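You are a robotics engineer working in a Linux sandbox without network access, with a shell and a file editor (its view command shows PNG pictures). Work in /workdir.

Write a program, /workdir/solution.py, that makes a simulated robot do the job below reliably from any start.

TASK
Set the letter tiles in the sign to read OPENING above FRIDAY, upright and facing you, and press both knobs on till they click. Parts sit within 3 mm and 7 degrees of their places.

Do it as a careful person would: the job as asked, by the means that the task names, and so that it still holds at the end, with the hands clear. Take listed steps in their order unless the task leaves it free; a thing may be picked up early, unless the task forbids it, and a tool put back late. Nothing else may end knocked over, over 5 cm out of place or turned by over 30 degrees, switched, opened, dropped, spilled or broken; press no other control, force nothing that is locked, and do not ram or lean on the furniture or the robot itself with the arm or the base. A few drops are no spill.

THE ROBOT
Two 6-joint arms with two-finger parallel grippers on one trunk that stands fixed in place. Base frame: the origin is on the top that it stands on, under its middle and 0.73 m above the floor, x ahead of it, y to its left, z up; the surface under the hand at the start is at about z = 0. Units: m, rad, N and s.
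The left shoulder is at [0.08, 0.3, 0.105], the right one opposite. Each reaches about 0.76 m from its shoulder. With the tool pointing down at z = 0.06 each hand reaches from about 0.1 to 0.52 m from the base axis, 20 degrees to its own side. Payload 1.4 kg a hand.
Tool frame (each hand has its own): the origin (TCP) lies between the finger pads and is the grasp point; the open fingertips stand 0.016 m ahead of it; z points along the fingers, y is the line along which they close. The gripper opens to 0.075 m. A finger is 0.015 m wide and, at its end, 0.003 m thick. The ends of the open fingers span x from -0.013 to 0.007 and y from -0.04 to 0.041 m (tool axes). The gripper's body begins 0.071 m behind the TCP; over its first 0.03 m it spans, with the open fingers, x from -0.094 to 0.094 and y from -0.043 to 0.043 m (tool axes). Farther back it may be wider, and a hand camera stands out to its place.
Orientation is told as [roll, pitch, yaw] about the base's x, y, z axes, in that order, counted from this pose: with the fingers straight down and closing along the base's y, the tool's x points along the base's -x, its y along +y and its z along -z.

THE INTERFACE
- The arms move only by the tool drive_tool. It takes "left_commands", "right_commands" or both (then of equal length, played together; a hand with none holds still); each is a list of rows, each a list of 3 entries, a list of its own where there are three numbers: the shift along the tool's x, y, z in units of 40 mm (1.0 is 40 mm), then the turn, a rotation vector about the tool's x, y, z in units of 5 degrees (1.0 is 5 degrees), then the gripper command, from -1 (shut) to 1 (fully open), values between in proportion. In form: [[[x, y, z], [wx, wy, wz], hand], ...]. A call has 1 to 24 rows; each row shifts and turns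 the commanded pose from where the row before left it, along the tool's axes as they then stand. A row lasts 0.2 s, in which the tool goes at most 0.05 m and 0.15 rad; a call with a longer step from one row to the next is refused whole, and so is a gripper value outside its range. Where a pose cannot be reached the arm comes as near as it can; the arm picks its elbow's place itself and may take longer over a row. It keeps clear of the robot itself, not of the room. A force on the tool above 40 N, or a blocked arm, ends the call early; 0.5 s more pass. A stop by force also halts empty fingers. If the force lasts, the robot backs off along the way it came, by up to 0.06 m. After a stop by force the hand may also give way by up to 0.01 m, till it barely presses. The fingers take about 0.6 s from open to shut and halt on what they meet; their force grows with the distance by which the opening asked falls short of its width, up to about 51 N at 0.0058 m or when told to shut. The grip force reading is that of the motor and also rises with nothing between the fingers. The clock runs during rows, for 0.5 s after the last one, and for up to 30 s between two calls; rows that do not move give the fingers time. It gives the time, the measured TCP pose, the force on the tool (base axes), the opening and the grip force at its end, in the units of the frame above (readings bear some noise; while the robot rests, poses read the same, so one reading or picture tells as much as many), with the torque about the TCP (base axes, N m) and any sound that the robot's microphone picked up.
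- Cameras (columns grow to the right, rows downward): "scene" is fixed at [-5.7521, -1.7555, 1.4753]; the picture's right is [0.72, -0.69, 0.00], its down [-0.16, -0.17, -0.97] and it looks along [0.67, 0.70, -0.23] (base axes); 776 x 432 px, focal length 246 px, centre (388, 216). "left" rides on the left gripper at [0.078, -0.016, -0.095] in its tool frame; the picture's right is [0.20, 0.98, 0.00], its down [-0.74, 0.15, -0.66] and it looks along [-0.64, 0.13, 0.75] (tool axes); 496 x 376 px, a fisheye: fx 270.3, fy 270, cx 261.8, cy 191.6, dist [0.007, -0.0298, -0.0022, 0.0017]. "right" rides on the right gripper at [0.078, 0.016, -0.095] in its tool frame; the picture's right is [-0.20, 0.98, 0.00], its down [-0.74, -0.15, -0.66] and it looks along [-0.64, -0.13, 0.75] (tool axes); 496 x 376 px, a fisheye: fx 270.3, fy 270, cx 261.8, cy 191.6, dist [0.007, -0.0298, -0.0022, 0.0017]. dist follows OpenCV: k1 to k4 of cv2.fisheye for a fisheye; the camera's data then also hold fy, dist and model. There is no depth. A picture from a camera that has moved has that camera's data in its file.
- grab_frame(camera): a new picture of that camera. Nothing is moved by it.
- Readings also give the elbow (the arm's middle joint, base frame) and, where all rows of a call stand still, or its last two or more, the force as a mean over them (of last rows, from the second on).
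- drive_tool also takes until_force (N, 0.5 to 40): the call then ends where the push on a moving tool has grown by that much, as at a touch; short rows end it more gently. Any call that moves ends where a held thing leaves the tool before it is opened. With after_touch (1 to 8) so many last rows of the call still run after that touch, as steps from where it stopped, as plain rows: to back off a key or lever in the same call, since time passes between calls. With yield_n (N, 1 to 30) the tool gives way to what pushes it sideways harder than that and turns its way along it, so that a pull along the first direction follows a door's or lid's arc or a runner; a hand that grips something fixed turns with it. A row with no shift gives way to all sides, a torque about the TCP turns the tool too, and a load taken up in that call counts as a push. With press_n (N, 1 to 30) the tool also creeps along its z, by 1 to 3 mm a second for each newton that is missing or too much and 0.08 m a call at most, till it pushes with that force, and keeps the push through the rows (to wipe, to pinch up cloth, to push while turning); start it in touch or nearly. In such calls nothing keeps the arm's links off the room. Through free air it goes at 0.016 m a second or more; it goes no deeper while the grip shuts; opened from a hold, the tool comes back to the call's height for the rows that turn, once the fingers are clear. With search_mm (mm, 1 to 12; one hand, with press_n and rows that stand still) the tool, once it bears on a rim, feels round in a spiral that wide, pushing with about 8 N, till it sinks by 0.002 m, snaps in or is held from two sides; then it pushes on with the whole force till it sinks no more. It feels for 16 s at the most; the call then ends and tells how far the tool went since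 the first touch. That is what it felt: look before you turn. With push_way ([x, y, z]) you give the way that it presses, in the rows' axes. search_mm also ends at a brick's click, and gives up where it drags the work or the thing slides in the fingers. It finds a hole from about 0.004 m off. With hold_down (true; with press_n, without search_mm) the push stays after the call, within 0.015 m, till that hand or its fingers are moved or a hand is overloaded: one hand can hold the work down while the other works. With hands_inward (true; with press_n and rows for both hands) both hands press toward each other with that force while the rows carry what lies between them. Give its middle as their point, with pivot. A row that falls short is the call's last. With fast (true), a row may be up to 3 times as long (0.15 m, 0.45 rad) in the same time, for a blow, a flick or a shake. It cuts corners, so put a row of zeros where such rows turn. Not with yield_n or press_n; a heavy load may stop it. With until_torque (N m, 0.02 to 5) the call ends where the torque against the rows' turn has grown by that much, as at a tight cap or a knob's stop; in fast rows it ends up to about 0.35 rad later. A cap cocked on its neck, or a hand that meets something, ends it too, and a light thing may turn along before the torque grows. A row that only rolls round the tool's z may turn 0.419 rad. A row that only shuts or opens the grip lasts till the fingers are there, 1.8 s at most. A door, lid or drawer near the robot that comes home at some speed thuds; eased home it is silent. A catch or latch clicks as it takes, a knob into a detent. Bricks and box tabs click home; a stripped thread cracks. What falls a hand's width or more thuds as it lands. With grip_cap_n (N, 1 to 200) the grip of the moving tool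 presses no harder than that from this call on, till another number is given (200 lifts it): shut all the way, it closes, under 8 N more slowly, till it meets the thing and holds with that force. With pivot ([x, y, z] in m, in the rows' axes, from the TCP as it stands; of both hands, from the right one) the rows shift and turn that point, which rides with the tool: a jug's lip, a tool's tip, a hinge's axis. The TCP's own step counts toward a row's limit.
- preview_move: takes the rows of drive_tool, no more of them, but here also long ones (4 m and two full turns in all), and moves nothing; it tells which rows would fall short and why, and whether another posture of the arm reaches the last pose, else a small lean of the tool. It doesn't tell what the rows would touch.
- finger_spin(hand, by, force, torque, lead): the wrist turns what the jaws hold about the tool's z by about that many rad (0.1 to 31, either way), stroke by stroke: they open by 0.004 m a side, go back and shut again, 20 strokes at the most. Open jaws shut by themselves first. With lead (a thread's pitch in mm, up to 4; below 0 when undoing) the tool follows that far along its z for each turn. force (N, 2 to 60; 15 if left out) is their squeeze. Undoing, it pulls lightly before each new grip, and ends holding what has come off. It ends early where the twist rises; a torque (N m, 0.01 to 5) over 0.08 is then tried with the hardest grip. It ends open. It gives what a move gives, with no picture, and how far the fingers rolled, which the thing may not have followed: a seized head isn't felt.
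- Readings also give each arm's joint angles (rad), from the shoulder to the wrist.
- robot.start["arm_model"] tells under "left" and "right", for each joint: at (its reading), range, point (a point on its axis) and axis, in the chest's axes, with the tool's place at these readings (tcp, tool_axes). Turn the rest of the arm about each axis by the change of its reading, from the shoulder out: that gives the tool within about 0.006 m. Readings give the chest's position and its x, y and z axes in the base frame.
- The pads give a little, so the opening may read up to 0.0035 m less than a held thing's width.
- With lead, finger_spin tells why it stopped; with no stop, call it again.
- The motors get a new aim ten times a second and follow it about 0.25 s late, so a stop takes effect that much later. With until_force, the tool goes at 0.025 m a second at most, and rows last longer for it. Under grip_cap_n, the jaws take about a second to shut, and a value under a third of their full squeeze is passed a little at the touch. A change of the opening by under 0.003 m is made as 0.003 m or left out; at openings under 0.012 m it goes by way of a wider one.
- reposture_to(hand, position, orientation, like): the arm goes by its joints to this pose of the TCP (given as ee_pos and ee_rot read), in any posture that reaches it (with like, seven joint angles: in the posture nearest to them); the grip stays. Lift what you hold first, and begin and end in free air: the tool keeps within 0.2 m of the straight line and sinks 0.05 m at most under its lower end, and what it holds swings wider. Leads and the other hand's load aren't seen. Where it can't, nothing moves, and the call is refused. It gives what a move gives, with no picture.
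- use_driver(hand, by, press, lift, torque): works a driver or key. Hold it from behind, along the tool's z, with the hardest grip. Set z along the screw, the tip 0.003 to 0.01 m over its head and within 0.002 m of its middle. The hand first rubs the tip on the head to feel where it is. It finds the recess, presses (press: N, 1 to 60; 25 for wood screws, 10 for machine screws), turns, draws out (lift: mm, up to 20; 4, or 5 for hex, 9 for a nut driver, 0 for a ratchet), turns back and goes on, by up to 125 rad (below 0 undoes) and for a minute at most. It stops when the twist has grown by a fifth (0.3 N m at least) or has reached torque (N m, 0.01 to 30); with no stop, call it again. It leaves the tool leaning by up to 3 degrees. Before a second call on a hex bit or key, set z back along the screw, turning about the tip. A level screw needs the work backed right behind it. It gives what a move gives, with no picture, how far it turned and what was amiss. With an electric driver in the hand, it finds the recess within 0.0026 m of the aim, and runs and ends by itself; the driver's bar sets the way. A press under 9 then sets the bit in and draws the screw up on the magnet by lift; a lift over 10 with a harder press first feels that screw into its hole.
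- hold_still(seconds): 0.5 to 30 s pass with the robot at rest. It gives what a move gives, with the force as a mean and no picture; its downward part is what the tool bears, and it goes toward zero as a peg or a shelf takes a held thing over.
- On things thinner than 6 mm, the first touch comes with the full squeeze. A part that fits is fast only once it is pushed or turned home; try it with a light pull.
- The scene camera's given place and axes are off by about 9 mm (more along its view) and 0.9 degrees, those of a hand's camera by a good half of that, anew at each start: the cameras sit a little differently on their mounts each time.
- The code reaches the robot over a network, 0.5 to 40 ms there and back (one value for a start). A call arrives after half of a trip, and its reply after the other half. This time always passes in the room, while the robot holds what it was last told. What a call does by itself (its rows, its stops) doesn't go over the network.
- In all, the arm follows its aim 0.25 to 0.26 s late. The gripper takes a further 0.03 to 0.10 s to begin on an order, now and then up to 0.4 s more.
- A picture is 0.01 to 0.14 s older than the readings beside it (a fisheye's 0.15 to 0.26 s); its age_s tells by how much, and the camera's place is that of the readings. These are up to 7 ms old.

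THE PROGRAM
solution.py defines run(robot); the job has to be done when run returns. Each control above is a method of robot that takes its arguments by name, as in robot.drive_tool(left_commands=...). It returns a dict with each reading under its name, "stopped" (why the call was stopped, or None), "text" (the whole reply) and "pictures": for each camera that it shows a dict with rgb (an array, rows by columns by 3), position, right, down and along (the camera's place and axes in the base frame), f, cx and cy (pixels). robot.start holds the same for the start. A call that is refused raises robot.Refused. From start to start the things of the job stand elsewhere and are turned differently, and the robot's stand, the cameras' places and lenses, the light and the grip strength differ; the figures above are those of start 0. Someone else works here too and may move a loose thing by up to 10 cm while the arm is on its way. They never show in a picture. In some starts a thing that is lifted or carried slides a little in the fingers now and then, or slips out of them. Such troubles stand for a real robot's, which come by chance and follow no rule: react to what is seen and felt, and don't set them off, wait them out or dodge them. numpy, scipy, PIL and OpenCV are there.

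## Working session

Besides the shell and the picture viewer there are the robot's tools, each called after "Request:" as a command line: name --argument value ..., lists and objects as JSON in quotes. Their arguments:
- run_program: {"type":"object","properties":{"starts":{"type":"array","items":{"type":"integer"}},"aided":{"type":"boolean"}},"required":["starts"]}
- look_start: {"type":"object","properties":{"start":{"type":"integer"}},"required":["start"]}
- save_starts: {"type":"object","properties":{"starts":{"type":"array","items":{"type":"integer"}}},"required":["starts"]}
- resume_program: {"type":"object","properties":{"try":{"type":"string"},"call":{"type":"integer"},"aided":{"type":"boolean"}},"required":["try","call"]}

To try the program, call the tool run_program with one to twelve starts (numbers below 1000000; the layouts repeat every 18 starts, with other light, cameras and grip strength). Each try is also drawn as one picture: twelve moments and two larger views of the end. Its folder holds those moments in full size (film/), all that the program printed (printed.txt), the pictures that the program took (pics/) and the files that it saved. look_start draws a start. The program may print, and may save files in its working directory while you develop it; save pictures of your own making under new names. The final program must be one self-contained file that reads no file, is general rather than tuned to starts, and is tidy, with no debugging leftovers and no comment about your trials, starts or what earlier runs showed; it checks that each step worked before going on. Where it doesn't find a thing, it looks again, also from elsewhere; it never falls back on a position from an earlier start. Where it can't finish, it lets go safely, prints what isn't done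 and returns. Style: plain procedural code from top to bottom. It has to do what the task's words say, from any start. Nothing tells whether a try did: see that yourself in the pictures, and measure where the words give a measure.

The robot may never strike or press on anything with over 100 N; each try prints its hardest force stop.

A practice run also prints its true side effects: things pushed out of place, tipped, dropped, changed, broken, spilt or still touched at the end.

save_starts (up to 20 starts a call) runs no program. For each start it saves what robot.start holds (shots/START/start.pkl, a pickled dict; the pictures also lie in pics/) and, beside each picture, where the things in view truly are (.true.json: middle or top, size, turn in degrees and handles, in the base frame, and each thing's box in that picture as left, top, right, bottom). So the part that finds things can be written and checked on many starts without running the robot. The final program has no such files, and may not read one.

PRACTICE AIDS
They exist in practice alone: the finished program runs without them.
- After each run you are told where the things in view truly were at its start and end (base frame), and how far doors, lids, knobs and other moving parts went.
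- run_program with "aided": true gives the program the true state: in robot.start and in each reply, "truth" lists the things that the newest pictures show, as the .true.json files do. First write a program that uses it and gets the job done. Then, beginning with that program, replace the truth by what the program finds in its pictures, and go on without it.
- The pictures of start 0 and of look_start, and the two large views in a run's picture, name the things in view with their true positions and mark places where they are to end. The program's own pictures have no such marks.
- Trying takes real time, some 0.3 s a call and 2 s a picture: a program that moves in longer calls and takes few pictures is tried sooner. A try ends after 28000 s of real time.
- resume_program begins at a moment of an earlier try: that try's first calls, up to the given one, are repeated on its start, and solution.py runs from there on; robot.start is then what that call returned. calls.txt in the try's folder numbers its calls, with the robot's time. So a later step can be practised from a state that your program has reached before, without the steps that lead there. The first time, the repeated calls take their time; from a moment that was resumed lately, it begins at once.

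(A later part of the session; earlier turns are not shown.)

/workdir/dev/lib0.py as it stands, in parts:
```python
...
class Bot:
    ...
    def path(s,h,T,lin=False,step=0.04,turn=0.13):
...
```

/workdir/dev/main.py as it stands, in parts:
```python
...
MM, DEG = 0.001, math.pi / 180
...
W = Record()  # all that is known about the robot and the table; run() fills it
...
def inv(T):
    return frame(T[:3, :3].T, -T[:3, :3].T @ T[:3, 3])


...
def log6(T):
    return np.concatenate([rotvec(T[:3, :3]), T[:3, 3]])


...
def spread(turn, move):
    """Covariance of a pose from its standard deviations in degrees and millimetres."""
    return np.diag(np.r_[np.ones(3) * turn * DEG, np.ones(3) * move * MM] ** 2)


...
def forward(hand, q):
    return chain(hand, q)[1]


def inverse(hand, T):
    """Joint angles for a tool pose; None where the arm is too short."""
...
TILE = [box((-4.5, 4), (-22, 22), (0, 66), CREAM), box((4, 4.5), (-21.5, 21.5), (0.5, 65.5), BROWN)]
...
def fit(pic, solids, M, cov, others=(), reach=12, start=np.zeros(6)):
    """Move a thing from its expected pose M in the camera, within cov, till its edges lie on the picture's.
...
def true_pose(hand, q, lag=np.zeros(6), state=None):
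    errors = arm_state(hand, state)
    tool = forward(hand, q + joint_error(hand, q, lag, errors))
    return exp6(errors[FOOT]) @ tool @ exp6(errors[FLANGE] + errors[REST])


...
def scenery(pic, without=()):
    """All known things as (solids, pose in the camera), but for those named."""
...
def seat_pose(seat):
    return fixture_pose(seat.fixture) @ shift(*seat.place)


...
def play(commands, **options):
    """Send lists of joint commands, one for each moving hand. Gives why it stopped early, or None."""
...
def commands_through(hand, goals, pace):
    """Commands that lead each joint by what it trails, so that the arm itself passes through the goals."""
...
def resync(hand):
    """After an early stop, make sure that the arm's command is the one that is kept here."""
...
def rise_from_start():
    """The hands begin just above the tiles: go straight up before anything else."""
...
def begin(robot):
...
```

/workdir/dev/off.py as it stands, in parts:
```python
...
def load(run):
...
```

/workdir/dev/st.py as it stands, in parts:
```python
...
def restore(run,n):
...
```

View /workdir/runs/021_start160/film.png

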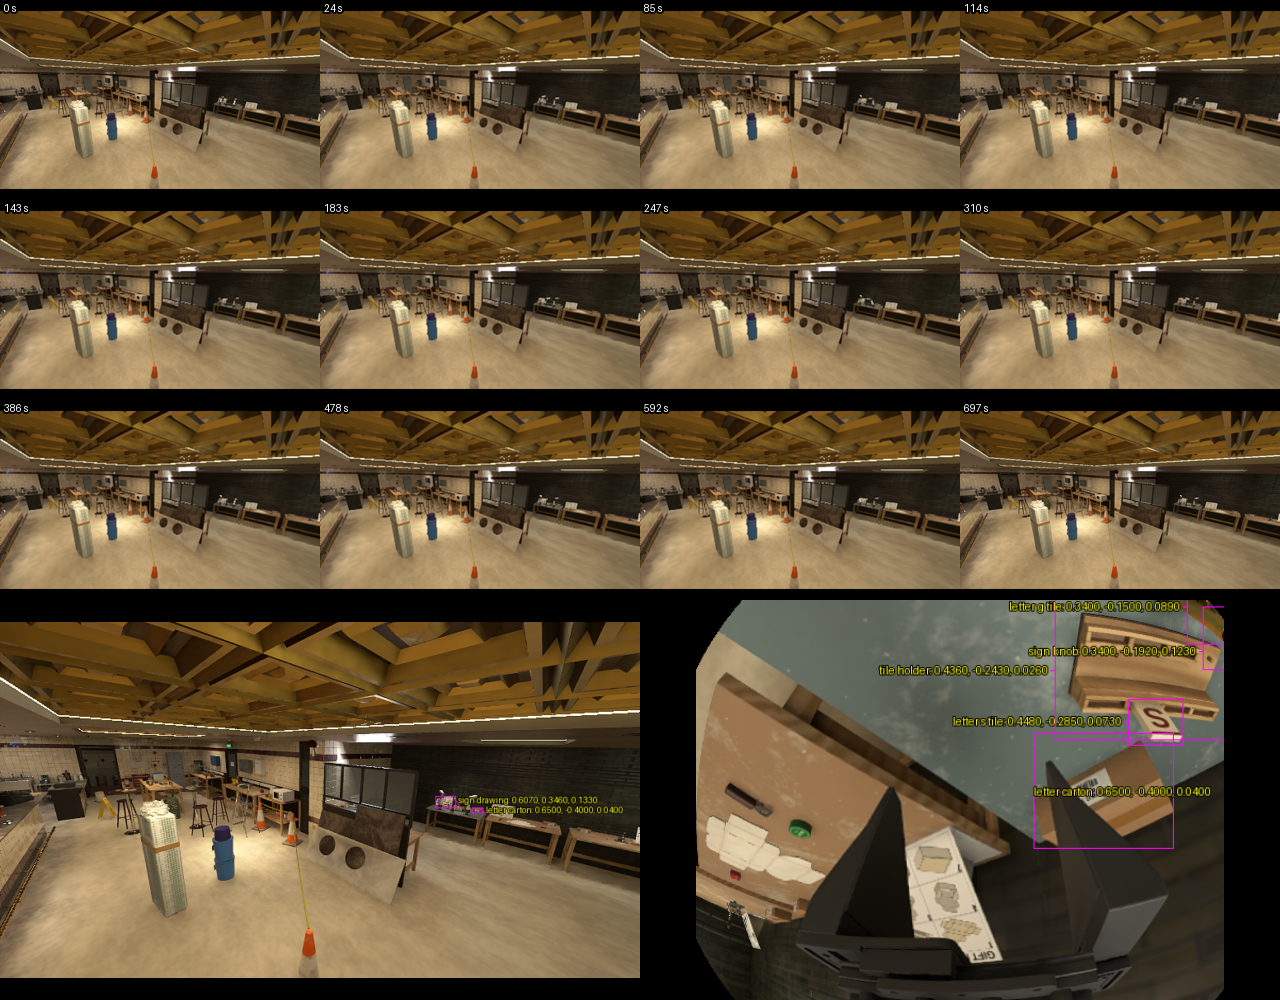

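```bash
cd /workdir; grep -v "   move" runs/021_start148/log.txt | awk '$1>=385 && $1<=470' | cut -c1-170
```

```text
 387 seat left tile O sign 1.1 [0.6 -0.9 21.3] [-5.2 0.1 -0.0] 0.95 0.82 1.00 1.00 0.36 0.30 0.31 0.87
 387   hover [0.6 2.4 0.6 0.8] [-5.2 0.1 -0.0 0.6 -0.9 21.3]
 388   hover [0.4 1.1 0.8 0.4] [-5.6 0.2 -0.2 -0.3 -2.1 21.7]
 389   entered [-0.5 1.8 7.3] [-3.1 0.2 -0.1] [-2.3 2.1 -2.3]
 390   pushed [0.1 -0.5 0.4 -0.5 1.7 -0.4] [-2.4 3.0 -1.9]
 394 left tile O [0.38 0.08 -0.52] [0.10 0.16 0.08] 0.96
 396   stripe tile O 0.00 9.50 0.39
 396   stripe tile P 0.00 0.00 0.39
 396   stripe tile E 0.00 0.00 0.38
 396   stripe tile N 0.00 0.00 0.38
 396   stripe tile I -0.50 0.50 0.19
 396   stripe tile N 0.00 0.50 0.38
 396   stripe tile G 0.00 0.50 0.38
 396   stripe tile F -0.50 -0.50 0.38
 396   stripe tile R 0.00 -0.50 0.38
 396   stripe tile I 0.00 0.00 0.38
 396   stripe tile D -0.50 0.00 0.38
 396   stripe tile A 0.00 0.00 0.37
 396   stripe tile Y 0.00 0.50 0.35
 399   stripe tile N 0.00 -0.50 0.39
 399   stripe tile G 0.00 -0.50 0.39
 399   stripe tile D 0.00 -0.50 0.40
 399   stripe tile A 0.00 -0.50 0.39
 399   stripe tile Y 0.00 0.00 0.39
 399 inspected sign [0.97 1.00 1.00 1.00 1.00 1.00 1.00 0.82 0.97 1.00 0.99 1.00 1.00] [0.97 1.00 1.00 1.00 1.00 1.00 1.00 0.82 0.97 1.00 0.99 1.00 1.00] [0.86 0.90 1.00 
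 399 PRINT tile O: straight in sign 1.1 with the left hand
 402 pick left tile O [3.0 0.5 -0.3] 0.81 0.21 [-0.04 -0.24 0.07]
 404 pick left tile O [-1.0 -0.7 -0.0] 0.96 0.25
 408   pushed [0.1 0.5 0.3 0.9 0.8 1.0] [-2.4 0.9 -1.3]
 411 left tile O [0.07 0.19 -0.84] [-0.67 -0.57 -0.18] 0.97
 413   stripe tile O 0.00 10.00 0.39
 413   stripe tile P 0.00 0.50 0.38
 413   stripe tile E 0.00 0.50 0.38
 413   stripe tile N 0.00 0.50 0.38
 413   stripe tile I -0.50 0.50 0.19
 413   stripe tile N 0.00 0.50 0.38
 413   stripe tile G 0.00 0.50 0.37
 413   stripe tile F -0.50 0.00 0.38
 413   stripe tile R 0.00 0.00 0.38
 413   stripe tile I 0.00 0.00 0.38
 413   stripe tile D 0.00 0.50 0.37
 413   stripe tile A 0.00 0.50 0.37
 413   stripe tile Y 0.00 0.50 0.35
 416   stripe tile N 0.00 0.50 0.39
 416   stripe tile G 0.00 0.50 0.40
 416   stripe tile D 0.00 0.50 0.39
 416   stripe tile A 0.00 0.50 0.39
 416   stripe tile Y 0.00 0.50 0.39
 416 inspected sign [0.97 1.00 1.00 1.00 1.00 1.00 1.00 0.82 0.97 1.00 0.97 1.00 1.00] [0.97 1.00 1.00 1.00 1.00 1.00 1.00 0.82 0.97 1.00 0.97 1.00 1.00] [0.88 0.95 0.96 
 416 PRINT tile O: straight in sign 1.1 with the left hand
 419 pick left tile O [0.7 0.5 -1.6] 0.94 0.21 [-0.04 -0.59 -0.31]
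 421 pick left tile O [-0.7 0.4 1.4] 0.95 0.24
 425   pushed [0.2 0.4 -0.3 0.1 0.5 1.3] [-2.2 1.8 -2.0]
 428 left tile O [-0.21 0.02 -0.35] [-0.29 -0.24 -0.35] 0.91
 430   stripe tile O 0.00 9.50 0.39
 430   stripe tile P 0.00 0.00 0.38
 430   stripe tile E 0.00 0.00 0.37
 430   stripe tile N 0.00 0.50 0.38
 430   stripe tile I -0.50 0.50 0.19
 430   stripe tile N 0.00 0.50 0.38
 430   stripe tile G 0.00 0.50 0.37
 430   stripe tile F -0.50 0.00 0.38
 430   stripe tile R 0.00 0.00 0.39
 430   stripe tile I 0.00 0.00 0.38
 430   stripe tile D 0.00 0.00 0.38
 430   stripe tile A 0.00 0.00 0.37
 430   stripe tile Y 0.00 0.50 0.35
 433   stripe tile N 0.00 0.50 0.39
 433   stripe tile G 0.00 0.50 0.39
 433   stripe tile D 0.00 0.50 0.40
 433   stripe tile A 0.00 0.50 0.39
 433   stripe tile Y 0.00 0.50 0.39
 433 inspected sign [0.97 1.00 1.00 1.00 1.00 1.00 1.00 0.83 0.98 1.00 0.98 1.00 1.00] [0.97 1.00 1.00 1.00 1.00 1.00 1.00 0.83 0.98 1.00 0.98 1.00 1.00] [0.90 0.93 0.96 
 433 PRINT tile O: straight in sign 1.1 with the left hand
 436 pick left tile O [-1.9 1.9 -0.2] 0.90 0.19 [-0.05 -0.38 -0.28]
 438 pick left tile O [-1.4 1.7 -2.1] 0.95 0.24
 442   pushed [0.46 0.62 -0.29 0.13 0.08 -0.06] [-2.2 1.7 -1.7]
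 445 left tile O [-0.14 0.15 -0.66] [-0.91 -0.15 -0.11] 0.87
 447   stripe tile O 0.00 9.50 0.39
 447   stripe tile P 0.00 0.00 0.38
 447   stripe tile E 0.00 0.00 0.38
 447   stripe tile N 0.00 0.50 0.38
 447   stripe tile I -0.50 0.50 0.18
 447   stripe tile N 0.00 0.50 0.38
 447   stripe tile G 0.00 0.50 0.37
 447   stripe tile F -0.50 -0.50 0.38
 447   stripe tile R 0.00 0.00 0.38
 447   stripe tile I 0.00 0.00 0.38
 447   stripe tile D 0.00 0.00 0.38
 447   stripe tile A 0.00 0.00 0.38
 447   stripe tile Y 0.00 0.50 0.35
 450   stripe tile N 0.00 1.00 0.39
 450   stripe tile G 0.00 1.00 0.39
 450   stripe tile D 0.00 0.50 0.39
 450   stripe tile A 0.00 0.50 0.39
 450   stripe tile Y 0.00 0.50 0.39
 450 inspected sign [0.97 1.00 1.00 1.00 1.00 1.00 1.00 0.83 0.98 1.00 0.98 1.00 1.00] [0.97 1.00 1.00 1.00 1.00 1.00 1.00 0.83 0.98 1.00 0.98 1.00 1.00] [0.88 0.95 0.96 
 450 PRINT tile O: straight in sign 1.1 with the left hand
 453 pick left tile O [0.93 -0.53 0.50] 0.94 0.21 [-0.09 -0.37 -0.41]
 455 pick left tile O [-3.4 1.5 -1.0] 0.85 0.22
 456 pick left tile O [-0.38 -0.60 -0.47] 0.85 0.22
 460   pushed [0.64 0.47 0.03 0.26 0.56 0.27] [-2.0 2.0 -0.8]
 463 left tile O [-0.17 0.08 -0.57] [-0.62 -0.31 -0.11] 0.84
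 465   stripe tile O 0.00 0.00 0.39
 465   stripe tile P 0.00 0.00 0.39
 465   stripe tile E 0.00 0.00 0.38
 465   stripe tile N 0.00 0.00 0.38
 465   stripe tile I -0.50 0.00 0.19
 465   stripe tile N 0.00 0.00 0.38
 465   stripe tile G 0.00 0.00 0.37
 465   stripe tile F -0.50 -0.50 0.38
 465   stripe tile R 0.00 -0.50 0.38
 465   stripe tile I 0.00 0.00 0.38
 465   stripe tile D 0.00 0.00 0.38
 465   stripe tile A 0.50 0.00 0.38
 465   stripe tile Y 0.00 0.00 0.35
 468   stripe tile N 0.00 1.00 0.39
 468   stripe tile G 0.00 1.00 0.39
 468   stripe tile D 0.00 0.50 0.40
 468   stripe tile A 0.00 0.50 0.39
 468   stripe tile Y 0.00 0.50 0.39
 468 inspected sign [0.97 1.00 1.00 1.00 1.00 1.00 1.00 0.82 0.97 1.00 0.99 1.00 1.00] [0.97 1.00 1.00 1.00 1.00 1.00 1.00 0.82 0.97 1.00 0.99 1.00 1.00] [0.90 0.93 0.96 
 468 costs 0.09 inf
 468 PRINT the second knob: to the left post with the left hand
```

```bash
cd /workdir; awk '$1>=196 && $1<=222' runs/021_start157/log.txt | cut -c1-190; echo; awk '$1>=432 && $1<=470' runs/021_start157/log.txt | cut -c1-190; echo;  awk '$1>=150 && $1<=166' runs/021_start160/log.txt | cut -c1-190
```

```text
 196    move [-0.09 0.14 -0.17 -0.13 -0.04 0.07] [0.40 0.52 0.32 -0.58 0.66 0.71] [5.5 1.9 0.0 0.0 5.0 5.9]
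 196   pushed [-0.5 2.0 -0.0 -0.9 0.1 -0.1] [-2.1 -0.8 1.0]
 199    move [-0.27 0.09 -0.08 0.43 0.10 -0.11] [-0.7 -0.8 -1.2 1.2 -0.6 -0.8] [0.0 -0.1 -3.7 3.8 0.0 0.0]
 200 left tile Y [-0.19 0.15 0.12] [-0.14 0.50 -0.40] 0.85
 200 PRINT tile I: from right 1.4 to sign 1.5 with the right hand
 201    move [0.3 0.7 -1.0 2.2 0.1 0.2] [-0.2 1.9 -2.1 1.5 0.8 -0.5] [-16.2 57.8 -58.0 -4.0 13.9 -11.3]
 202 pick right tile I [0.1 -1.2 1.7] 0.91 0.43 [0.07 -0.20 -0.15]
 203    move [-0.4 2.5 -0.4 1.3 0.4 -0.8] [0.2 4.1 -1.8 2.5 1.1 0.0] [0.4 2.6 -1.4 0.6 1.0 0.2]
 204 PRINT the fingers do not pass down over tile I; trying anew
 205    move [-0.3 0.4 0.6 3.6 -0.7 0.0] [-0.0 -1.6 -0.8 5.1 0.3 0.0] [0.0 -0.5 -2.3 0.8 0.0 -0.0]
 205 wrist stop right [-36.8 49.9 19.0 78.0 106.6 56.2] [-0.0 -1.6 -0.8 5.1 0.3 0.0]
 205 PRINT tile I: from right 1.4 to sign 1.5 with the right hand
 206    move [-0.3 -0.1 1.6 -1.8 0.0 -0.4] [0.3 -2.2 2.2 -1.6 0.9 0.3] [2.1 -3.9 18.0 -5.8 8.4 0.8]
 208 pick right tile I [4.5 -2.0 6.2] 0.55 0.19 [-0.1 9.7 0.5]
 209    move [-0.7 2.7 0.6 -0.3 -0.5 0.1] [-0.0 4.3 -0.7 0.7 0.4 0.7] [0.3 2.7 -1.4 0.6 0.8 0.2]
 210 PRINT the fingers do not pass down over tile I; trying anew
 211    move [-0.1 0.4 0.7 -1.8 -0.3 -0.4] [0.4 -1.7 1.9 -2.1 0.6 0.4] [0.1 -6.7 9.9 -7.2 0.3 -0.0]
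 211 PRINT tile I: from right 1.4 to sign 1.5 with the right hand
 212    move [0.1 -0.5 -1.6 0.1 0.0 -0.1] [-0.4 1.1 -0.2 -0.6 -0.7 -0.7] [-5.7 2.4 4.4 -2.5 -16.2 -2.5]
 213 pick right tile I [-0.1 2.7 -13.2] 0.96 0.34 [-0.06 -0.53 0.87]
 214    move [-0.20 -0.31 0.90 -0.40 -0.01 -0.32] [0.3 1.1 -0.5 0.5 0.7 0.3] [0.4 2.5 -1.2 0.5 1.0 0.2]
 215 pick right tile I [1.2 2.8 1.8] 0.76 0.29
 218    move [-0.2 1.4 -0.4 0.2 -0.1 -0.0] [-0.7 -0.7 -1.9 0.9 -0.8 -0.6] [-0.4 -1.4 -0.7 0.3 -1.1 -0.1]
 219    move [-0.20 -0.59 0.01 -0.33 0.07 -0.14] [0.3 -1.4 0.9 0.5 0.9 0.5] [58.8 -47.0 58.6 9.3 12.6 48.4]
 220 seat right tile I sign 1.5 [2.2 0.2 85.5] [-0.4 -11.3 0.1] 0.91 0.78 0.50 1.68 0.19 0.33 0.33 -0.02
 221    move [0.24 0.16 -0.22 0.41 0.28 -0.05] [-0.30 0.69 0.65 -0.18 -0.54 -0.70] [-1.7 5.9 0.6 -0.2 -2.8 -1.7]
 222    move [-0.14 0.29 -0.22 -0.87 0.25 0.03] [0.3 0.8 0.7 0.0 1.1 0.6] [3.6 2.1 0.7 0.8 5.2 4.7]

 432 REPLY None [('heard', 'snap')]
 432 pressed [-0.4 -2.0 2.5] [-2.1 4.1 22.4]
 433    move [-0.1 -1.6 -7.5 4.4 -0.2 0.1] [0.0 -0.7 -8.0 4.9 -0.1 0.2] [-0.0 2.3 -7.4 5.1 -0.0 -0.0]
 435    move [0.08 0.19 -0.44 0.07 -0.27 -0.17] [-0.39 0.96 -0.99 0.62 0.38 0.50] [-0.0 2.1 -7.7 5.6 -0.0 -0.0]
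 435 costs 0.32 inf
 435 PRINT the first knob: to the right post with the right hand
 436    move [-0.2 0.2 -0.2 0.0 -1.4 0.0] [-0.64 -0.77 0.66 -0.75 -0.56 -0.66] [-77.1 -41.1 40.4 -2.2 0.8 -1.2]
 438    move [0.2 0.3 1.8 -0.1 0.1 0.3] [0.6 1.1 0.4 -0.4 1.0 -0.4] [61.2 38.4 -0.6 -0.9 21.7 -23.3]
 439 loose the first knob 10 0.91 0.40 1.00 72 1.43 [150.5 -23.1 12.8] [-0.73 0.67 0.16]
 440 REPLY None [('right hand out of reach, approached as far as the arm can', "row 3 (row 3: the arm would meet the robot's body; short by 0.004 m and 0.017 rad)")]
 440 PRINT the right arm was stopped: right hand out of reach, approached as far as the arm can: row 3 (row 3: the arm would meet the robot's body; short by 0.004 m and 0.017 rad); trying an
 442    move [-0.19 -0.08 -0.28 -0.10 -0.18 0.06] [0.3 -1.1 -1.2 1.0 0.8 0.6] [0.2 -1.9 -1.2 1.4 0.6 0.5]
 442 costs 1.25 0.11
 442 PRINT the first knob: to a better place with the right hand
 442 (0, 0, 0, 14) [179.0 -500.0 12.5]
 443    move [0.23 -0.48 0.63 -0.82 -0.05 -0.20] [-0.3 -1.4 1.1 -0.9 -0.7 -0.8] [-13.2 -13.4 17.1 -21.6 -27.4 -20.0]
 444 loose the first knob 10 0.87 0.27 0.99 88 0.05 [150.5 -22.7 13.0] [-0.73 0.67 0.15]
 445    move [0.20 -0.09 0.13 -0.56 0.39 0.54] [0.57 0.81 0.79 -0.84 -0.30 -0.21] [0.0 0.6 1.5 -2.1 -0.0 0.0]
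 446 loose the first knob 10 0.87 0.31 0.98 107 0.43 [150.4 -22.9 13.2] [-0.74 0.66 0.09]
 447    move [-0.18 0.10 -0.10 -0.17 -0.07 -0.14] [0.39 0.97 0.58 -0.58 0.56 -0.33] [0.0 0.7 1.3 -2.0 -0.0 0.0]
 448    move [0.06 0.03 0.15 -0.34 -0.07 0.25] [-0.4 1.0 0.8 -0.9 0.6 -0.4] [-0.2 0.7 0.8 -1.7 -0.1 -0.1]
 448   down 1.00 -0.14 [-2.4 -0.3 4.5]
 448 touched 1.99
 449 loose the first knob 10 0.88 0.27 0.95 119 0.56 [150.3 -23.7 14.0] [-0.74 0.67 0.09]
 449 pick knob [0.1 0.2 -0.3 0.3 -2.0 0.9]
 450    move [-0.33 -0.12 -0.11 -0.15 0.03 -0.14] [0.21 0.89 0.71 0.87 0.65 0.46] [0.7 0.0 0.0 0.3 0.9 1.0]
 450 pick knob [0.0 1.3 -0.2 -0.7 2.1 1.1]
 451    move [0.02 0.00 0.00 -0.34 0.21 0.09] [0.44 0.89 0.71 -0.73 0.85 0.64] [0.3 0.0 0.0 -0.3 1.2 0.5]
 451 pick knob [0.6 2.1 -0.2 0.4 1.4 0.3]
 452 gripped 24.50
 453    move [0.14 0.38 -0.05 -0.33 -0.26 -0.01] [-0.4 -1.1 -1.4 0.8 0.6 -0.6] [-0.0 -0.8 -2.8 3.6 0.0 -0.0]
 454 held [-0.6 1.4 0.8] [-2.3 0.0 4.6] 0.98 108 0.28 0.27 [0.26 0.15]
 456 REPLY stopped in row 6 (right hand): the held thing left the tool; the commanded pose is now the measured one []
 456 PRINT the first knob slipped out of the right hand; trying anew
 458    move [-0.18 -0.07 0.14 -0.29 0.14 -0.08] [0.3 -0.8 -1.0 0.7 0.1 0.5] [0.0 -0.1 -3.4 3.4 -0.0 0.0]
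 458 loose the first knob 0
 459    move [-0.10 -0.06 0.25 -0.45 0.10 -0.12] [0.36 0.69 -0.84 0.50 0.78 -0.73] [10.2 3.9 -8.9 6.3 4.7 -25.1]
 460 loose the first knob 9 0.89 0.38 0.84 67 0.72 [205.4 -508.2 12.5] [0.89 -0.44 0.10]
 460 costs inf 0.11
 460 PRINT the first knob: to a better place with the right hand
 460 (0, 0, 0, 14) [179.0 -500.0 12.5]
 461    move [0.16 -0.17 0.20 -0.40 0.09 0.25] [-0.35 0.61 0.92 -0.81 -0.55 0.78] [-11.1 4.8 12.6 -18.9 -4.8 51.4]
 462 loose the first knob 10 0.88 0.34 0.98 95 0.07 [204.4 -507.4 13.1] [0.90 -0.43 0.10]
 463    move [-0.19 0.19 -0.16 -0.18 0.05 -0.11] [0.33 0.92 0.59 -0.68 0.67 -0.70] [-0.0 0.7 1.5 -2.2 0.0 -0.0]
 464 loose the first knob 10 0.88 0.30 1.00 107 0.04 [204.4 -506.8 13.7] [0.90 -0.43 0.10]
 465    move [-0.11 -0.12 0.23 -0.29 -0.04 -0.19] [-0.52 0.67 0.94 -0.82 0.61 0.45] [-0.0 0.8 1.3 -2.1 0.0 -0.0]
 466    move [-0.07 -0.08 -0.06 -0.16 -0.17 0.10] [-0.60 0.70 0.88 -0.98 0.50 -0.55] [-0.1 0.5 1.2 -1.9 -0.0 -0.2]
 466   down 1.00 -1.33 [1.4 0.6 3.4]
 467    move [0.18 0.32 0.47 -0.99 -0.01 0.12] [-0.4 1.1 1.4 -2.0 -0.6 0.7] [-0.1 0.3 0.5 -1.1 -0.2 0.1]
 467   down 5.00 -1.48 [1.4 0.6 5.5]
 467 touched 1.16
 468 loose the first knob 10 0.89 0.31 0.93 118 0.06 [203.6 -507.1 13.3] [0.89 -0.44 0.09]
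 468 pick knob [-0.2 0.1 -0.1 -0.2 -0.5 1.0]
 469 gripped 24.50
 470    move [0.03 0.22 0.07 0.06 0.22 -0.34] [0.4 -1.0 -1.2 1.1 -0.4 0.3] [0.0 -0.8 -2.8 3.7 -0.0 0.0]

 151    move [-0.13 0.03 -0.33 -0.01 0.11 0.10] [0.3 1.6 -1.8 1.0 0.7 0.5] [-0.0 1.4 -6.1 4.7 -0.0 -0.0]
 152 left tile E [-0.12 -0.08 -0.79] [0.50 0.46 -0.27] 1.00
 152 PRINT tile A: from left 1.3 to sign 2.5 with the left hand
 153    move [0.09 0.29 -0.54 -0.10 -0.19 0.29] [-0.36 -0.52 0.18 0.90 0.41 0.79] [-81.0 -42.7 36.8 6.6 12.3 35.1]
 154    move [0.24 0.22 -0.07 0.60 0.08 0.13] [0.6 1.1 -1.1 -0.2 -0.6 -0.4] [29.0 26.7 -9.4 -2.6 -9.5 -85.1]
 155 pick left tile A [-3.0 0.4 0.5] 0.55 0.16 [-0.0 -2.1 0.0]
 156    move [-0.6 2.0 2.9 -4.4 -0.7 0.2] [0.1 3.0 3.8 -5.0 0.1 -0.3] [-0.0 0.1 3.5 -3.6 -0.0 -0.0]
 157 PRINT the fingers do not pass down over tile A; trying anew
 158    move [0.15 0.30 0.13 -0.38 0.03 0.19] [0.14 -0.98 -0.93 0.40 0.72 -0.21] [0.1 -1.2 -1.8 1.0 0.1 0.1]
 158 PRINT tile A: from left 1.3 to sign 2.5 with the left hand
 159    move [0.01 -0.32 0.35 -0.20 -0.19 -0.12] [-0.4 0.7 1.3 -0.8 -0.9 -0.6] [-4.8 2.2 6.7 -5.8 -10.8 -3.8]
 160 pick left tile A [0.1 1.3 -0.8] 0.56 0.17 [-0.0 -1.7 0.3]
 161    move [0.22 -0.23 0.43 -0.49 0.40 0.12] [-0.3 0.7 1.5 -1.2 -0.6 -0.5] [-0.0 0.1 3.5 -3.6 0.0 -0.0]
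 162 pick left tile A [-1.4 -0.4 1.1] 0.29 0.12
 165    move [0.03 -0.41 0.17 -0.14 -0.25 -0.27] [-0.1 -1.7 1.1 -0.9 0.5 0.5] [0.0 -4.2 2.1 -1.9 0.1 0.0]
 166    move [-0.38 0.33 -0.63 0.45 -0.14 -0.28] [0.2 1.3 -1.8 -0.5 -0.9 0.5] [0.0 38.7 -29.6 -10.7 -10.4 0.0]
```

```bash
cd /workdir; cat dev/stub.py; cat > solution.py <<'EOF'
import sys
sys.path.insert(0,'/workdir/dev')
import harness, main, numpy as np
from main import *
def job(robot):
    begin(robot); rise_from_start()
    h='right'
    for q1,q2 in [(-10,100),(-10,80),(-10,60),(0,40),(10,20),(20,20),(10,80),(10,60),(20,40),(30,55),(30,40),(30,20),(40,16),(40,35),(50,20),(55,16)]:
        out=[]
        for q3 in (72,87.5):
            q=np.array([-50,q1,q2,q3,90,0])*DEG
            c=commands_through(h,[q],0.04); c[-1]=q
            r=play({h:c+c[-1:]*2})
            out.append(W.q[h][1:4]/DEG); out.append(W.reply[h+'_wrist_force'])
            if r: out.append(r[:60]); resync(h)
        print(q1,q2,round(forward(h,q)[2,3],2),*[np.round(o,1) if not isinstance(o,str) else o for o in out])
def run(robot): harness.run(robot,job)
EOF
cd dev; python3 rv.py 021_start148 "[396]" r
```

```text
import sys; sys.path.insert(0,'/workdir/dev')
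import harness
def run(robot): harness.run(robot)
```

Request:
run_program --starts '[0,13]'

```text
start 0: the program ran to its end; ended at 74 s after 35 calls; force stops 0; side effects: none; picture: runs/022_start0/film.png
truly, at the start (base frame, m): letter d tile middle [0.288, 0.147, 0.073], turned -115.0 degrees; letter n tile middle [0.265, 0.099, 0.073], turned -115.0 degrees; letter r tile middle [0.224, 0.177, 0.045], turned -115.0 degrees; letter y tile middle [0.438, -0.493, 0.073], turned -117.0 degrees; letter p tile middle [0.413, -0.541, 0.073], turned -117.0 degrees; letter i tile middle [0.364, -0.638, 0.073], turned -117.0 degrees; letter e tile middle [0.351, -0.509, 0.045], turned -117.0 degrees; letter f tile middle [0.326, -0.558, 0.045], turned -117.0 degrees; letter n tile middle [0.302, -0.606, 0.045], turned -117.0 degrees; sign knob middle [0.464, 0.139, 0.012], turned -102.0 degrees; sign knob middle [0.225, -0.204, 0.012], turned -161.0 degrees; tile holder middle [0.221, 0.089, 0.026], turned -115.0 degrees; tile holder middle [0.37, -0.549, 0.026], turned -117.0 degrees; sign drawing middle [0.642, 0.112, 0.133], turned -87.0 degrees; letter s tile middle [0.389, -0.589, 0.073], turned -117.0 degrees; letter carton middle [0.65, -0.6, 0.04], turned -84.0 degrees
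truly, at the end (base frame, m): letter d tile middle [0.288, 0.147, 0.073], turned -115.0 degrees; letter n tile middle [0.265, 0.099, 0.073], turned -115.0 degrees; letter r tile middle [0.224, 0.177, 0.045], turned -115.0 degrees; letter p tile middle [0.413, -0.541, 0.073], turned -117.0 degrees; letter i tile middle [0.364, -0.638, 0.073], turned -117.0 degrees; letter n tile middle [0.302, -0.606, 0.045], turned -117.0 degrees; sign knob middle [0.464, 0.139, 0.012], turned -102.0 degrees; letter s tile middle [0.389, -0.589, 0.073], turned -117.0 degrees; tile holder middle [0.37, -0.549, 0.026], turned -117.0 degrees; letter carton middle [0.65, -0.6, 0.04], turned -84.0 degrees; tile holder middle [0.221, 0.089, 0.026], turned -115.0 degrees; sign drawing middle [0.642, 0.112, 0.133], turned -87.0 degrees
-10 100 0.18 [-10.2  99.7  72.4] [-0.3  1.1  0.4] [ -9.8 100.2  86.4] [ 0.7 -1.3  0.2]
-10 80 0.27 [-10.0  80.4  72.8] [-1.2  1.2 -1.4] [-9.9 79.9 86.0] [-0.6  0.8 -1.0]
-10 60 0.36 [-10.5  60.7  72.5] [-0.3  1.4 -1.7] [-9.6 59.8 86.4] [ 0.7 -0.4  1.6]
0 40 0.41 [-0.4 41.1 72.5] [-0.3  1.3 -3.7] [ 0.2 40.1 86.2] [ 0.3 -1.1 -0.9]
10 20 0.46 [ 9.4 21.4 72.1] [0.5 0.4 1.0] [ 9.2 22.8 85.4] [ 1.1 -1.2 -0.6]
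20 20 0.4 [18.7 22.2 71.7] [-0.9  1.7 -3.2] [20.3 18.3 83.4] [-0.6  0.8 -1.0]
10 80 0.18 [10.4 79.4 72.7] [ 1.9 -2.0  2.3] [10.2 80.1 85.2] [-2.3  0.4 -1.3]
10 60 0.27 [ 9.3 61.5 72.2] [-1.2  0.9 -3.0] [10.1 60.4 84.8] [-0.9 -0.1 -0.9]
20 40 0.3 [20.1 39.5 73.0] [-0.3 -0.7 -0.3] [20.0 40.5 83.7] [-1.5  1.6 -3.8]
30 55 0.17 [29.5 54.9 72.7] [-3.4  2.4 -2.6] [30.3 55.0 83.5] [ 0.0 -0.3 -0.5]
30 40 0.24 [29.6 39.7 72.7] [ 0.3 -0.2  0.4] [30.5 40.3 82.7] [ 0.6  0.8 -1.9]
30 20 0.33 [30.3 18.5 72.6] [-2.0  1.6 -0.8] [29.5 21.3 80.3] [ 0.0  0.9 -2.3]
40 16 0.27 [40.4 14.9 73.5] [1.0 0.1 0.1] [37.2 20.0 77.9] [-1.3  1.3 -2.1]
40 35 0.19 [41.6 32.7 73.3] [ 2.0 -2.3  2.2] [39.8 35.9 81.3] [ 2.6 -1.5  1.2]
50 20 0.18 [47.8 24.9 70.4] [-2.0  1.3 -1.0] [49.4 24.1 77.1] [ 2.1 -3.3  0.2]
55 16 0.15 [52.3 22.9 69.2] [ 2.0 -2.6  0.4] [53.0 21.8 75.1] [-6.1  7.1 -7.4]
calls 35 real 78 cpu 1

start 13: the program ran to its end; ended at 74 s after 35 calls; force stops 0; side effects: none; picture: runs/022_start13/film.png
truly, at the start (base frame, m): letter d tile middle [0.342, 0.227, 0.073], turned -108.0 degrees; letter n tile middle [0.325, 0.176, 0.073], turned -108.0 degrees; letter a tile middle [0.309, 0.125, 0.073], turned -108.0 degrees; letter i tile middle [0.292, 0.073, 0.073], turned -108.0 degrees; letter r tile middle [0.275, 0.249, 0.045], turned -108.0 degrees; letter g tile middle [0.259, 0.197, 0.045], turned -108.0 degrees; letter o tile middle [0.242, 0.146, 0.045], turned -108.0 degrees; letter y tile middle [0.503, -0.467, 0.073], turned -100.0 degrees; letter p tile middle [0.494, -0.52, 0.073], turned -100.0 degrees; letter i tile middle [0.475, -0.627, 0.073], turned -100.0 degrees; letter e tile middle [0.425, -0.508, 0.045], turned -100.0 degrees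; letter f tile middle [0.415, -0.561, 0.045], turned -100.0 degrees; letter n tile middle [0.406, -0.614, 0.045], turned -100.0 degrees; sign knob middle [0.39, -0.176, 0.012], turned -141.0 degrees; sign knob middle [0.311, -0.296, 0.024], turned -21.0 degrees; tile holder middle [0.284, 0.161, 0.026], turned -108.0 degrees
truly, at the end (base frame, m): letter d tile middle [0.342, 0.227, 0.073], turned -108.0 degrees; letter n tile middle [0.325, 0.176, 0.073], turned -108.0 degrees; letter a tile middle [0.309, 0.125, 0.073], turned -108.0 degrees; letter i tile middle [0.292, 0.073, 0.073], turned -108.0 degrees; letter r tile middle [0.275, 0.249, 0.045], turned -108.0 degrees; letter g tile middle [0.259, 0.197, 0.045], turned -108.0 degrees; letter o tile middle [0.242, 0.146, 0.045], turned -108.0 degrees; letter y tile middle [0.503, -0.467, 0.073], turned -100.0 degrees; letter p tile middle [0.494, -0.52, 0.073], turned -100.0 degrees; letter i tile middle [0.475, -0.627, 0.073], turned -100.0 degrees; letter e tile middle [0.425, -0.508, 0.045], turned -100.0 degrees; letter f tile middle [0.415, -0.561, 0.045], turned -100.0 degrees; letter n tile middle [0.406, -0.614, 0.045], turned -100.0 degrees; sign knob middle [0.39, -0.176, 0.012], turned -141.0 degrees; sign knob middle [0.311, -0.296, 0.024], turned -21.0 degrees; letter s tile middle [0.484, -0.573, 0.073], turned -100.0 degrees
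-10 100 0.18 [-9.7 99.6 72.6] [ 0.7 -0.5  0.7] [-10.1 100.2  86.8] [-0.6 -0.4  0.0]
-10 80 0.27 [-9.5 81.0 72.8] [ 0.0  0.5 -0.7] [-10.1  80.2  86.7] [ 0.2 -0.4  0.8]
-10 60 0.36 [-9.5 61.0 72.7] [ 0.1  0.1 -1.9] [-10.2  60.4  86.8] [-1.2  0.5 -1.3]
0 40 0.41 [ 0.2 39.8 73.5] [ 0.8  1.4 -0.9] [-0.1 40.5 86.3] [ 0.1 -0.2 -0.5]
10 20 0.46 [ 9.4 22.6 71.5] [0.3 0.1 2.6] [10.1 19.5 86.9] [ 0.3 -0.4  0.5]
20 20 0.4 [19.4 20.3 72.7] [-0.4  0.8 -1.5] [19.6 22.3 85.6] [-0.1  0.5 -0.7]
10 80 0.18 [10.6 79.1 73.0] [ 2.6 -1.2  1.2] [10.4 79.7 86.9] [1.1 0.0 1.6]
10 60 0.27 [ 9.8 61.2 72.5] [-0.9  0.9 -2.2] [10.4 59.9 86.9] [0.0 0.4 0.0]
20 40 0.3 [20.1 39.3 73.5] [-0.1  0.8  0.1] [20.1 40.3 86.0] [-2.4  1.8 -3.0]
30 55 0.17 [30.0 54.0 73.3] [ 0.5 -1.3  0.2] [30.1 54.9 85.9] [-1.9  2.4 -1.6]
30 40 0.24 [29.5 40.4 72.8] [ 0.1  0.7 -0.4] [30.9 39.6 85.2] [ 1.5 -2.9  2.2]
30 20 0.33 [28.9 21.3 71.4] [-2.0  1.8 -1.3] [30.1 19.6 83.5] [ 0.5  0.0 -1.0]
40 16 0.27 [40.3 14.1 73.8] [-0.3  0.1 -1.2] [36.7 20.5 81.7] [-0.5  0.9 -0.8]
40 35 0.19 [40.3 33.7 72.9] [ 0.6 -1.3  0.8] [39.6 36.2 84.0] [-1.3  0.7 -1.0]
50 20 0.18 [49.7 21.3 71.2] [-2.6  2.0 -1.6] [50.4 21.9 80.3] [ 2.3 -1.3 -0.3]
55 16 0.15 [56.0 15.5 73.0] [ 0.2 -0.5 -0.1] [53.5 20.5 78.9] [-1.0  0.8 -1.1]
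calls 35 real 76 cpu 1
```

View /tmp/v.png

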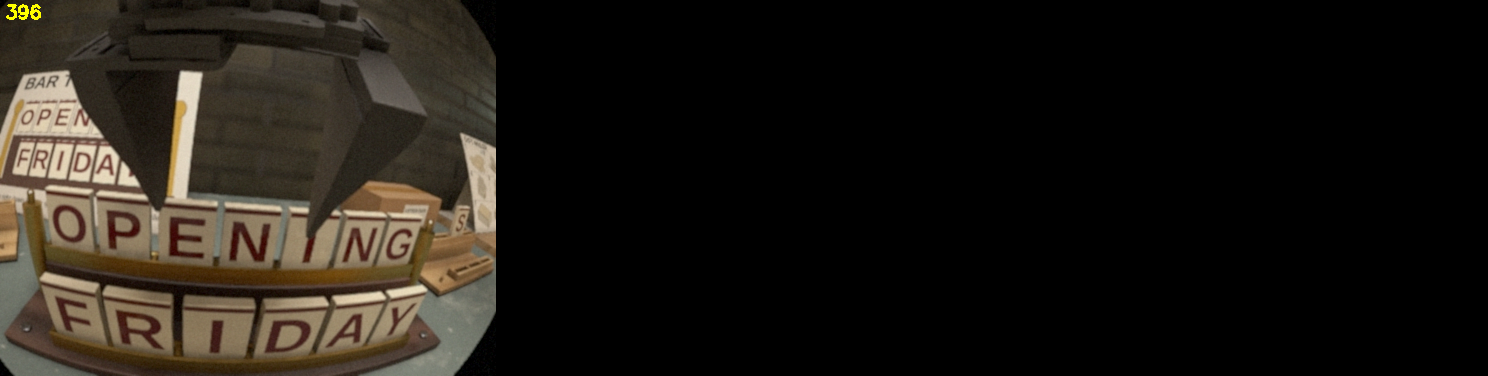

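```bash
cd /workdir/dev; cat > t50.py <<'EOF'
from rv import *
import main as M
np.set_printoptions(precision=1,suppress=True,linewidth=200)
for run,exp in (('021_start162','022_start0'),('021_start157','022_start13')):
    f=open('/workdir/runs/'+run+'/looks.pkl','rb'); L=[]
    while True:
        try: L.append(pickle.load(f))
        except Exception: break
    st=L[-1]['state'].copy(); st[36+30:72]=0
    print(run); print(st[36:48]/DEG, st[54:57]/DEG, st[57:60]/MM, st[60:63]/DEG, st[63:66]/MM)
    f=open('/workdir/runs/'+exp+'/calls.pkl','rb'); C=[]
    while True:
        try: C.append(pickle.load(f))
        except Exception: break
    for name,k,r in C[5::2]:
        q=np.delete(r['right_joint angles'],2)
        T=M.true_pose('right',q,np.zeros(6),st)
        qt=M.inverse('right',T)
        print(q/DEG, None if qt is None else qt/DEG, (T[:3,3]-M.forward('right',q)[:3,3])/MM)
EOF
python3 t50.py
```

```text
021_start162
[-0.4  0.1  0.5  5.2 -1.2 -0.3  0.   0.5 -0.6  2.5 -2.   0. ] [ 0.7 -0.2  0. ] [ 4.7 -2.3  2.2] [-0.  -0.2 -0.1] [ 1.8  0.2 -0.5]
[-49.9  -9.8 100.2  86.4  90.   -0.2] [-50.6  -8.4  99.8  91.2  88.2  -0.8] [-9.  14.7  1.4]
[-50.2  -9.9  79.9  86.   90.2   0. ] [-51.1  -8.7  79.9  91.1  88.2  -0.7] [-10.5  14.9  -8.3]
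[-50.3  -9.6  59.8  86.4  89.7  -0.5] [-51.6  -8.9  60.7  91.5  87.5  -1.2] [ -9.7  12.4 -17.8]
[-50.1   0.2  40.1  86.2  90.2  -0.1] [-51.4   0.5  41.9  91.   87.9  -0.6] [ -8.4   9.5 -23.5]
[-50.    9.2  22.8  85.4  90.1  -0.2] [-51.3   8.2  27.7  88.8  87.8  -0.5] [ -6.7   6.3 -28.2]
[-50.1  20.3  18.3  83.4  90.3  -0.1] [-51.1  19.2  23.5  86.5  88.2  -0.4] [ -7.6   7.4 -27.9]
[-50.1  10.2  80.1  85.2  90.2  -0.1] [-50.7  11.8  79.4  90.3  88.4  -0.7] [-9.5 14.3 -1.2]
[-49.8  10.1  60.4  84.8  90.1   0.1] [-50.6  11.5  60.1  90.1  88.2  -0.4] [-10.9  14.  -10.9]
[-49.9  20.   40.5  83.7  90.1  -0.2] [-50.7  21.4  40.5  89.1  88.2  -0.6] [-10.7  12.6 -17.7]
[-50.1  30.3  55.   83.5  90.5  -0.3] [-50.6  32.2  53.9  89.   88.7  -0.7] [-10.6  14.7  -6.8]
[-50.   30.5  40.3  82.7  90.1  -0.2] [-50.7  32.4  39.4  88.3  88.3  -0.5] [-11.2  14.  -14.5]
[-50.   29.5  21.3  80.3  89.9  -0.3] [-50.8  30.4  22.7  85.2  88.   -0.5] [ -9.4  10.  -25.4]
[-49.9  37.2  20.   77.9  90.3   0. ] [-50.6  39.   19.5  83.7  88.4  -0.2] [-10.2  11.2 -24.7]
[-50.   39.8  35.9  81.3  90.4  -0.1] [-50.6  42.1  34.3  87.3  88.6  -0.4] [-11.5  14.7 -13.9]
[-50.   49.4  24.1  77.1  90.3  -0.2] [-50.6  52.9  20.1  84.4  88.5  -0.4] [-11.8  14.9 -18.6]
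[-50.   53.   21.8  75.1  90.4   0.1] None [-12.   15.1 -19.4]
021_start157
[-0.4  0.5  0.2  3.2 -0.8  4.4  0.   0.2 -0.4  1.9 -1.9  0. ] [ 0.3 -0.5  0.1] [ 7.9 -1.  -0.3] [-0.  -0.2  1. ] [ 0.8  0.9 -0.6]
[-49.8 -10.1 100.2  86.8  90.1   0.1] [-49.5  -8.7  99.4  89.6  88.8   6.2] [ 2.5 11.6  0.9]
[-50.  -10.1  80.2  86.7  89.9  -0.1] [-49.9  -8.9  79.8  89.7  88.7   5.9] [ 1.  11.8 -4.7]
[-50.1 -10.2  60.4  86.8  90.1  -0.1] [-50.2  -9.4  60.6  89.8  89.1   5.9] [  0.9  10.3 -10.8]
[-49.9  -0.1  40.5  86.3  90.2   0. ] [-50.1   0.5  41.3  89.2  89.1   6. ] [  1.4   8.4 -14.4]
[-50.   10.1  19.5  86.9  90.1  -0.3] [-50.3   9.3  23.3  88.4  89.1   5.7] [  2.5   6.2 -17.7]
[-50.   19.6  22.3  85.6  90.1  -0.2] [-50.2  20.6  22.3  88.9  89.1   5.8] [  1.2   8.2 -15.5]
[-50.   10.4  79.7  86.9  90.2  -0.2] [-49.9  11.9  78.5  90.   88.8   5.7] [ 2.2 11.2 -0.3]
[-49.9  10.4  59.9  86.9  90.1   0. ] [-50.   11.9  58.9  90.2  88.9   5.9] [ 0.7 11.2 -5.8]
[-50.1  20.1  40.3  86.   90.    0. ] [-50.2  21.7  39.1  89.7  88.9   5.9] [ 0.4 10.6 -9.9]
[-50.   30.1  54.9  85.9  90.    0.1] [-50.   31.9  53.   89.6  88.7   6. ] [ 1.3 11.4 -3.2]
[-50.1  30.9  39.6  85.2  90.    0.1] [-50.1  33.   37.4  89.3  88.8   6. ] [ 0.4 11.3 -7.7]
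[-50.   30.1  19.6  83.5  90.1   0.1] None [  0.7   9.1 -14.7]
[-50.   36.7  20.5  81.7  90.1   0.1] None [  0.3  10.  -13.4]
[-50.   39.6  36.2  84.   90.2   0.2] [-50.1  42.1  33.   88.5  88.9   6.1] [ 0.4 11.7 -7.1]
[-50.1  50.4  21.9  80.3  90.1   0.2] None [  0.1  11.9 -10.1]
[-50.   53.5  20.5  78.9  90.1   0.1] None [  0.   12.1 -10.2]
```

```bash
cd /workdir/dev; cp stub.py ../solution.py; python3 rv.py 021_start160 "[155,160,162]" o; cat st.py | head -50
```

```text
"""Restore planning state from a run's look."""
from rv import *
def restore(run,n):
    calls,looks=load_run(run); n=max(k for k in looks if k<=n)
    pic=pic_of(calls,looks,n); W.costs={}; W.misses=[]
    rep=[c[2] for c in calls[:n+1] if isinstance(c[2],dict) and 'left_joint angles' in c[2]][-1]
    W.q={h:np.delete(rep[h+'_joint angles'],2) for h in SIDE}; W.opening={h:rep[h+'_opening'] for h in SIDE}; W.grip=dict(W.opening)
    W.command={h:W.q[h].copy() for h in SIDE}
    W.table=np.ones((len(GRID_X),len(GRID_Y)))
    for p in W.parts: p.failed=[]; p.gripped=p.pose; p.letter=p.name[-1] if p.name.startswith('tile') else None
    W.knobs=[p for p in W.parts if p.shape is KNOB]; W.tiles=[p for p in W.parts if p.shape is TILE]
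    return calls,looks,pic
def parked(): W.q={h:HOME.copy() for h in SIDE}
def plan_view(marks=(),k=700):
    im=np.full((int(0.8*k),int(1.7*k),3),255,np.uint8)
    def px(p): return (int((0.85-p[1])*k),int((0.72-p[0])*k))
    for T,h in table_blocks():
        pts=carry(T,np.array([(a,b,c) for a in(-1,1) for b in(-1,1) for c in(-1,1)])*h)
        cv2.polylines(im,[cv2.convexHull(np.int32([px(p) for p in pts]))],True,(0,0,0),1)
    for p,c in marks: cv2.circle(im,px(p),3,c,-1)
    return im
```

View /tmp/v.png

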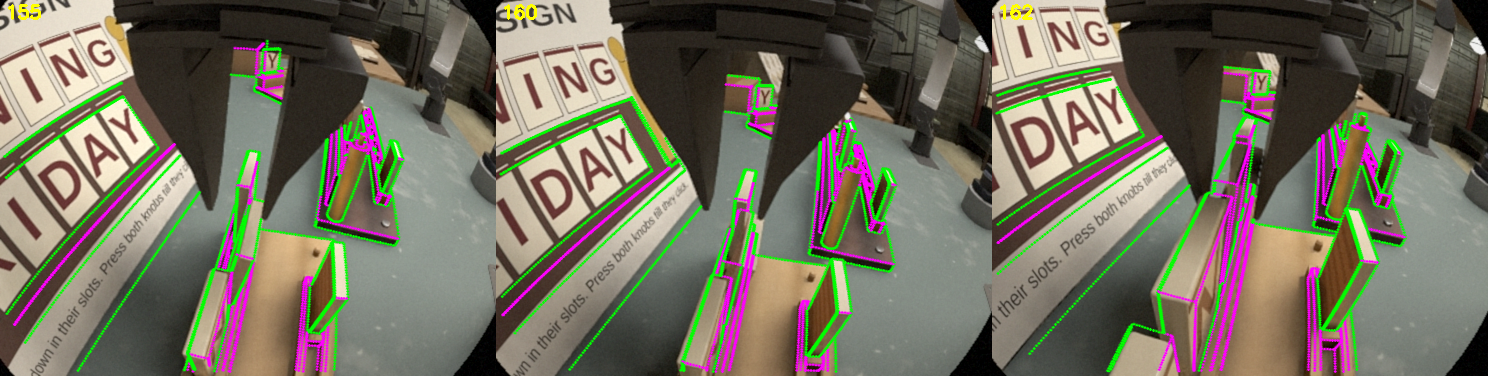

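```bash
cd /workdir/dev; cat > t51.py <<'EOF'
from st import *
import main as M
np.set_printoptions(precision=1,suppress=True,linewidth=200)
ims=[]
for n in (155,160,162):
    calls,looks,pic=restore('021_start160',n)
    pic.camera=looks[n]['camera']
    tile=[p for p in W.parts if p.name=='tile A'][0]
    print(n,log6(tile.pose)[:3]/DEG)
    seat = inv(pic.camera) @ seat_pose(tile.seat)
    cov = spread(np.array([0.5, 5, 1.5]), np.array([1, 1.2, 0.6]))
    for lean in (0,-4,-8,-12,4,8):
        s=fit(pic, TILE, seat, cov, scenery(pic, [tile]), 5, np.array([0, lean*DEG, 0, 0, 0, 0]))
        print('  ',lean,'good %.2f support %.2f count %d strain %.1f'%(s.good,s.support,s.count,s.strain),log6(inv(seat)@s.M)/([DEG]*3+[MM]*3))
    ims.append(cv2.resize(pic.image[130:376,150:330][...,::-1],None,fx=2.7,fy=2.7,interpolation=cv2.INTER_CUBIC))
im=np.hstack(ims)
cv2.imwrite('/tmp/v.png',im if im.dtype==np.uint8 else np.uint8(np.clip(im,0,1)**(1/2.2)*255))
EOF
python3 t51.py
```

```text
155 [ 0.5 -8.9  0.4]
   0 good 0.55 support 0.16 count 121 strain 0.2 [-0.  -2.1  0.  -0.   0.1 -0. ]
   -4 good 0.55 support 0.16 count 121 strain 0.2 [-0.  -2.1  0.  -0.   0.1 -0. ]
   -8 good 0.45 support 0.22 count 188 strain 4.2 [ -0.  -10.1   0.3  -0.2   0.    0.1]
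   -12 good 0.45 support 0.22 count 188 strain 4.2 [ -0.  -10.1   0.3  -0.2   0.    0.1]
   4 good 0.55 support 0.16 count 121 strain 0.2 [-0.  -2.1  0.  -0.   0.1 -0. ]
   8 good 0.07 support 0.06 count 130 strain 1.2 [-0.   5.1 -0.2  0.3  0.3 -0. ]
160 [-0.  -3.9 -0.1]
   0 good 0.56 support 0.17 count 103 strain 0.2 [-0.  -1.7  0.3 -0.1 -0.  -0. ]
   -4 good 0.56 support 0.17 count 103 strain 0.2 [-0.  -1.7  0.3 -0.1 -0.  -0. ]
   -8 good 0.50 support 0.27 count 184 strain 4.2 [-0.1 -9.9 -0.4 -0.3  0.5 -0. ]
   -12 good 0.50 support 0.27 count 184 strain 4.2 [-0.1 -9.9 -0.4 -0.3  0.5 -0. ]
   4 good 0.56 support 0.17 count 103 strain 0.2 [-0.  -1.7  0.3 -0.1 -0.  -0. ]
   8 good 0.07 support 0.05 count 113 strain 0.6 [-0.   3.6 -0.2  0.2  0.1 -0. ]
162 [-0.  -1.7  0.3]
   0 good 0.22 support 0.06 count 112 strain 0.2 [-0.  -1.9  0.4 -0.1  0.  -0. ]
   -4 good 0.29 support 0.12 count 121 strain 1.5 [-0.  -4.9  0.9 -0.3  0.2 -0.1]
   -8 good 0.29 support 0.12 count 121 strain 1.5 [-0.  -4.9  0.9 -0.3  0.2 -0.1]
   -12 good 0.29 support 0.12 count 121 strain 1.5 [-0.  -4.9  0.9 -0.3  0.2 -0.1]
   4 good 0.19 support 0.06 count 124 strain 0.3 [-0.   2.9 -0.   0.   0.1 -0. ]
   8 good 0.19 support 0.08 count 134 strain 1.1 [-0.   5.  -0.3  0.1  0.2 -0. ]
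```

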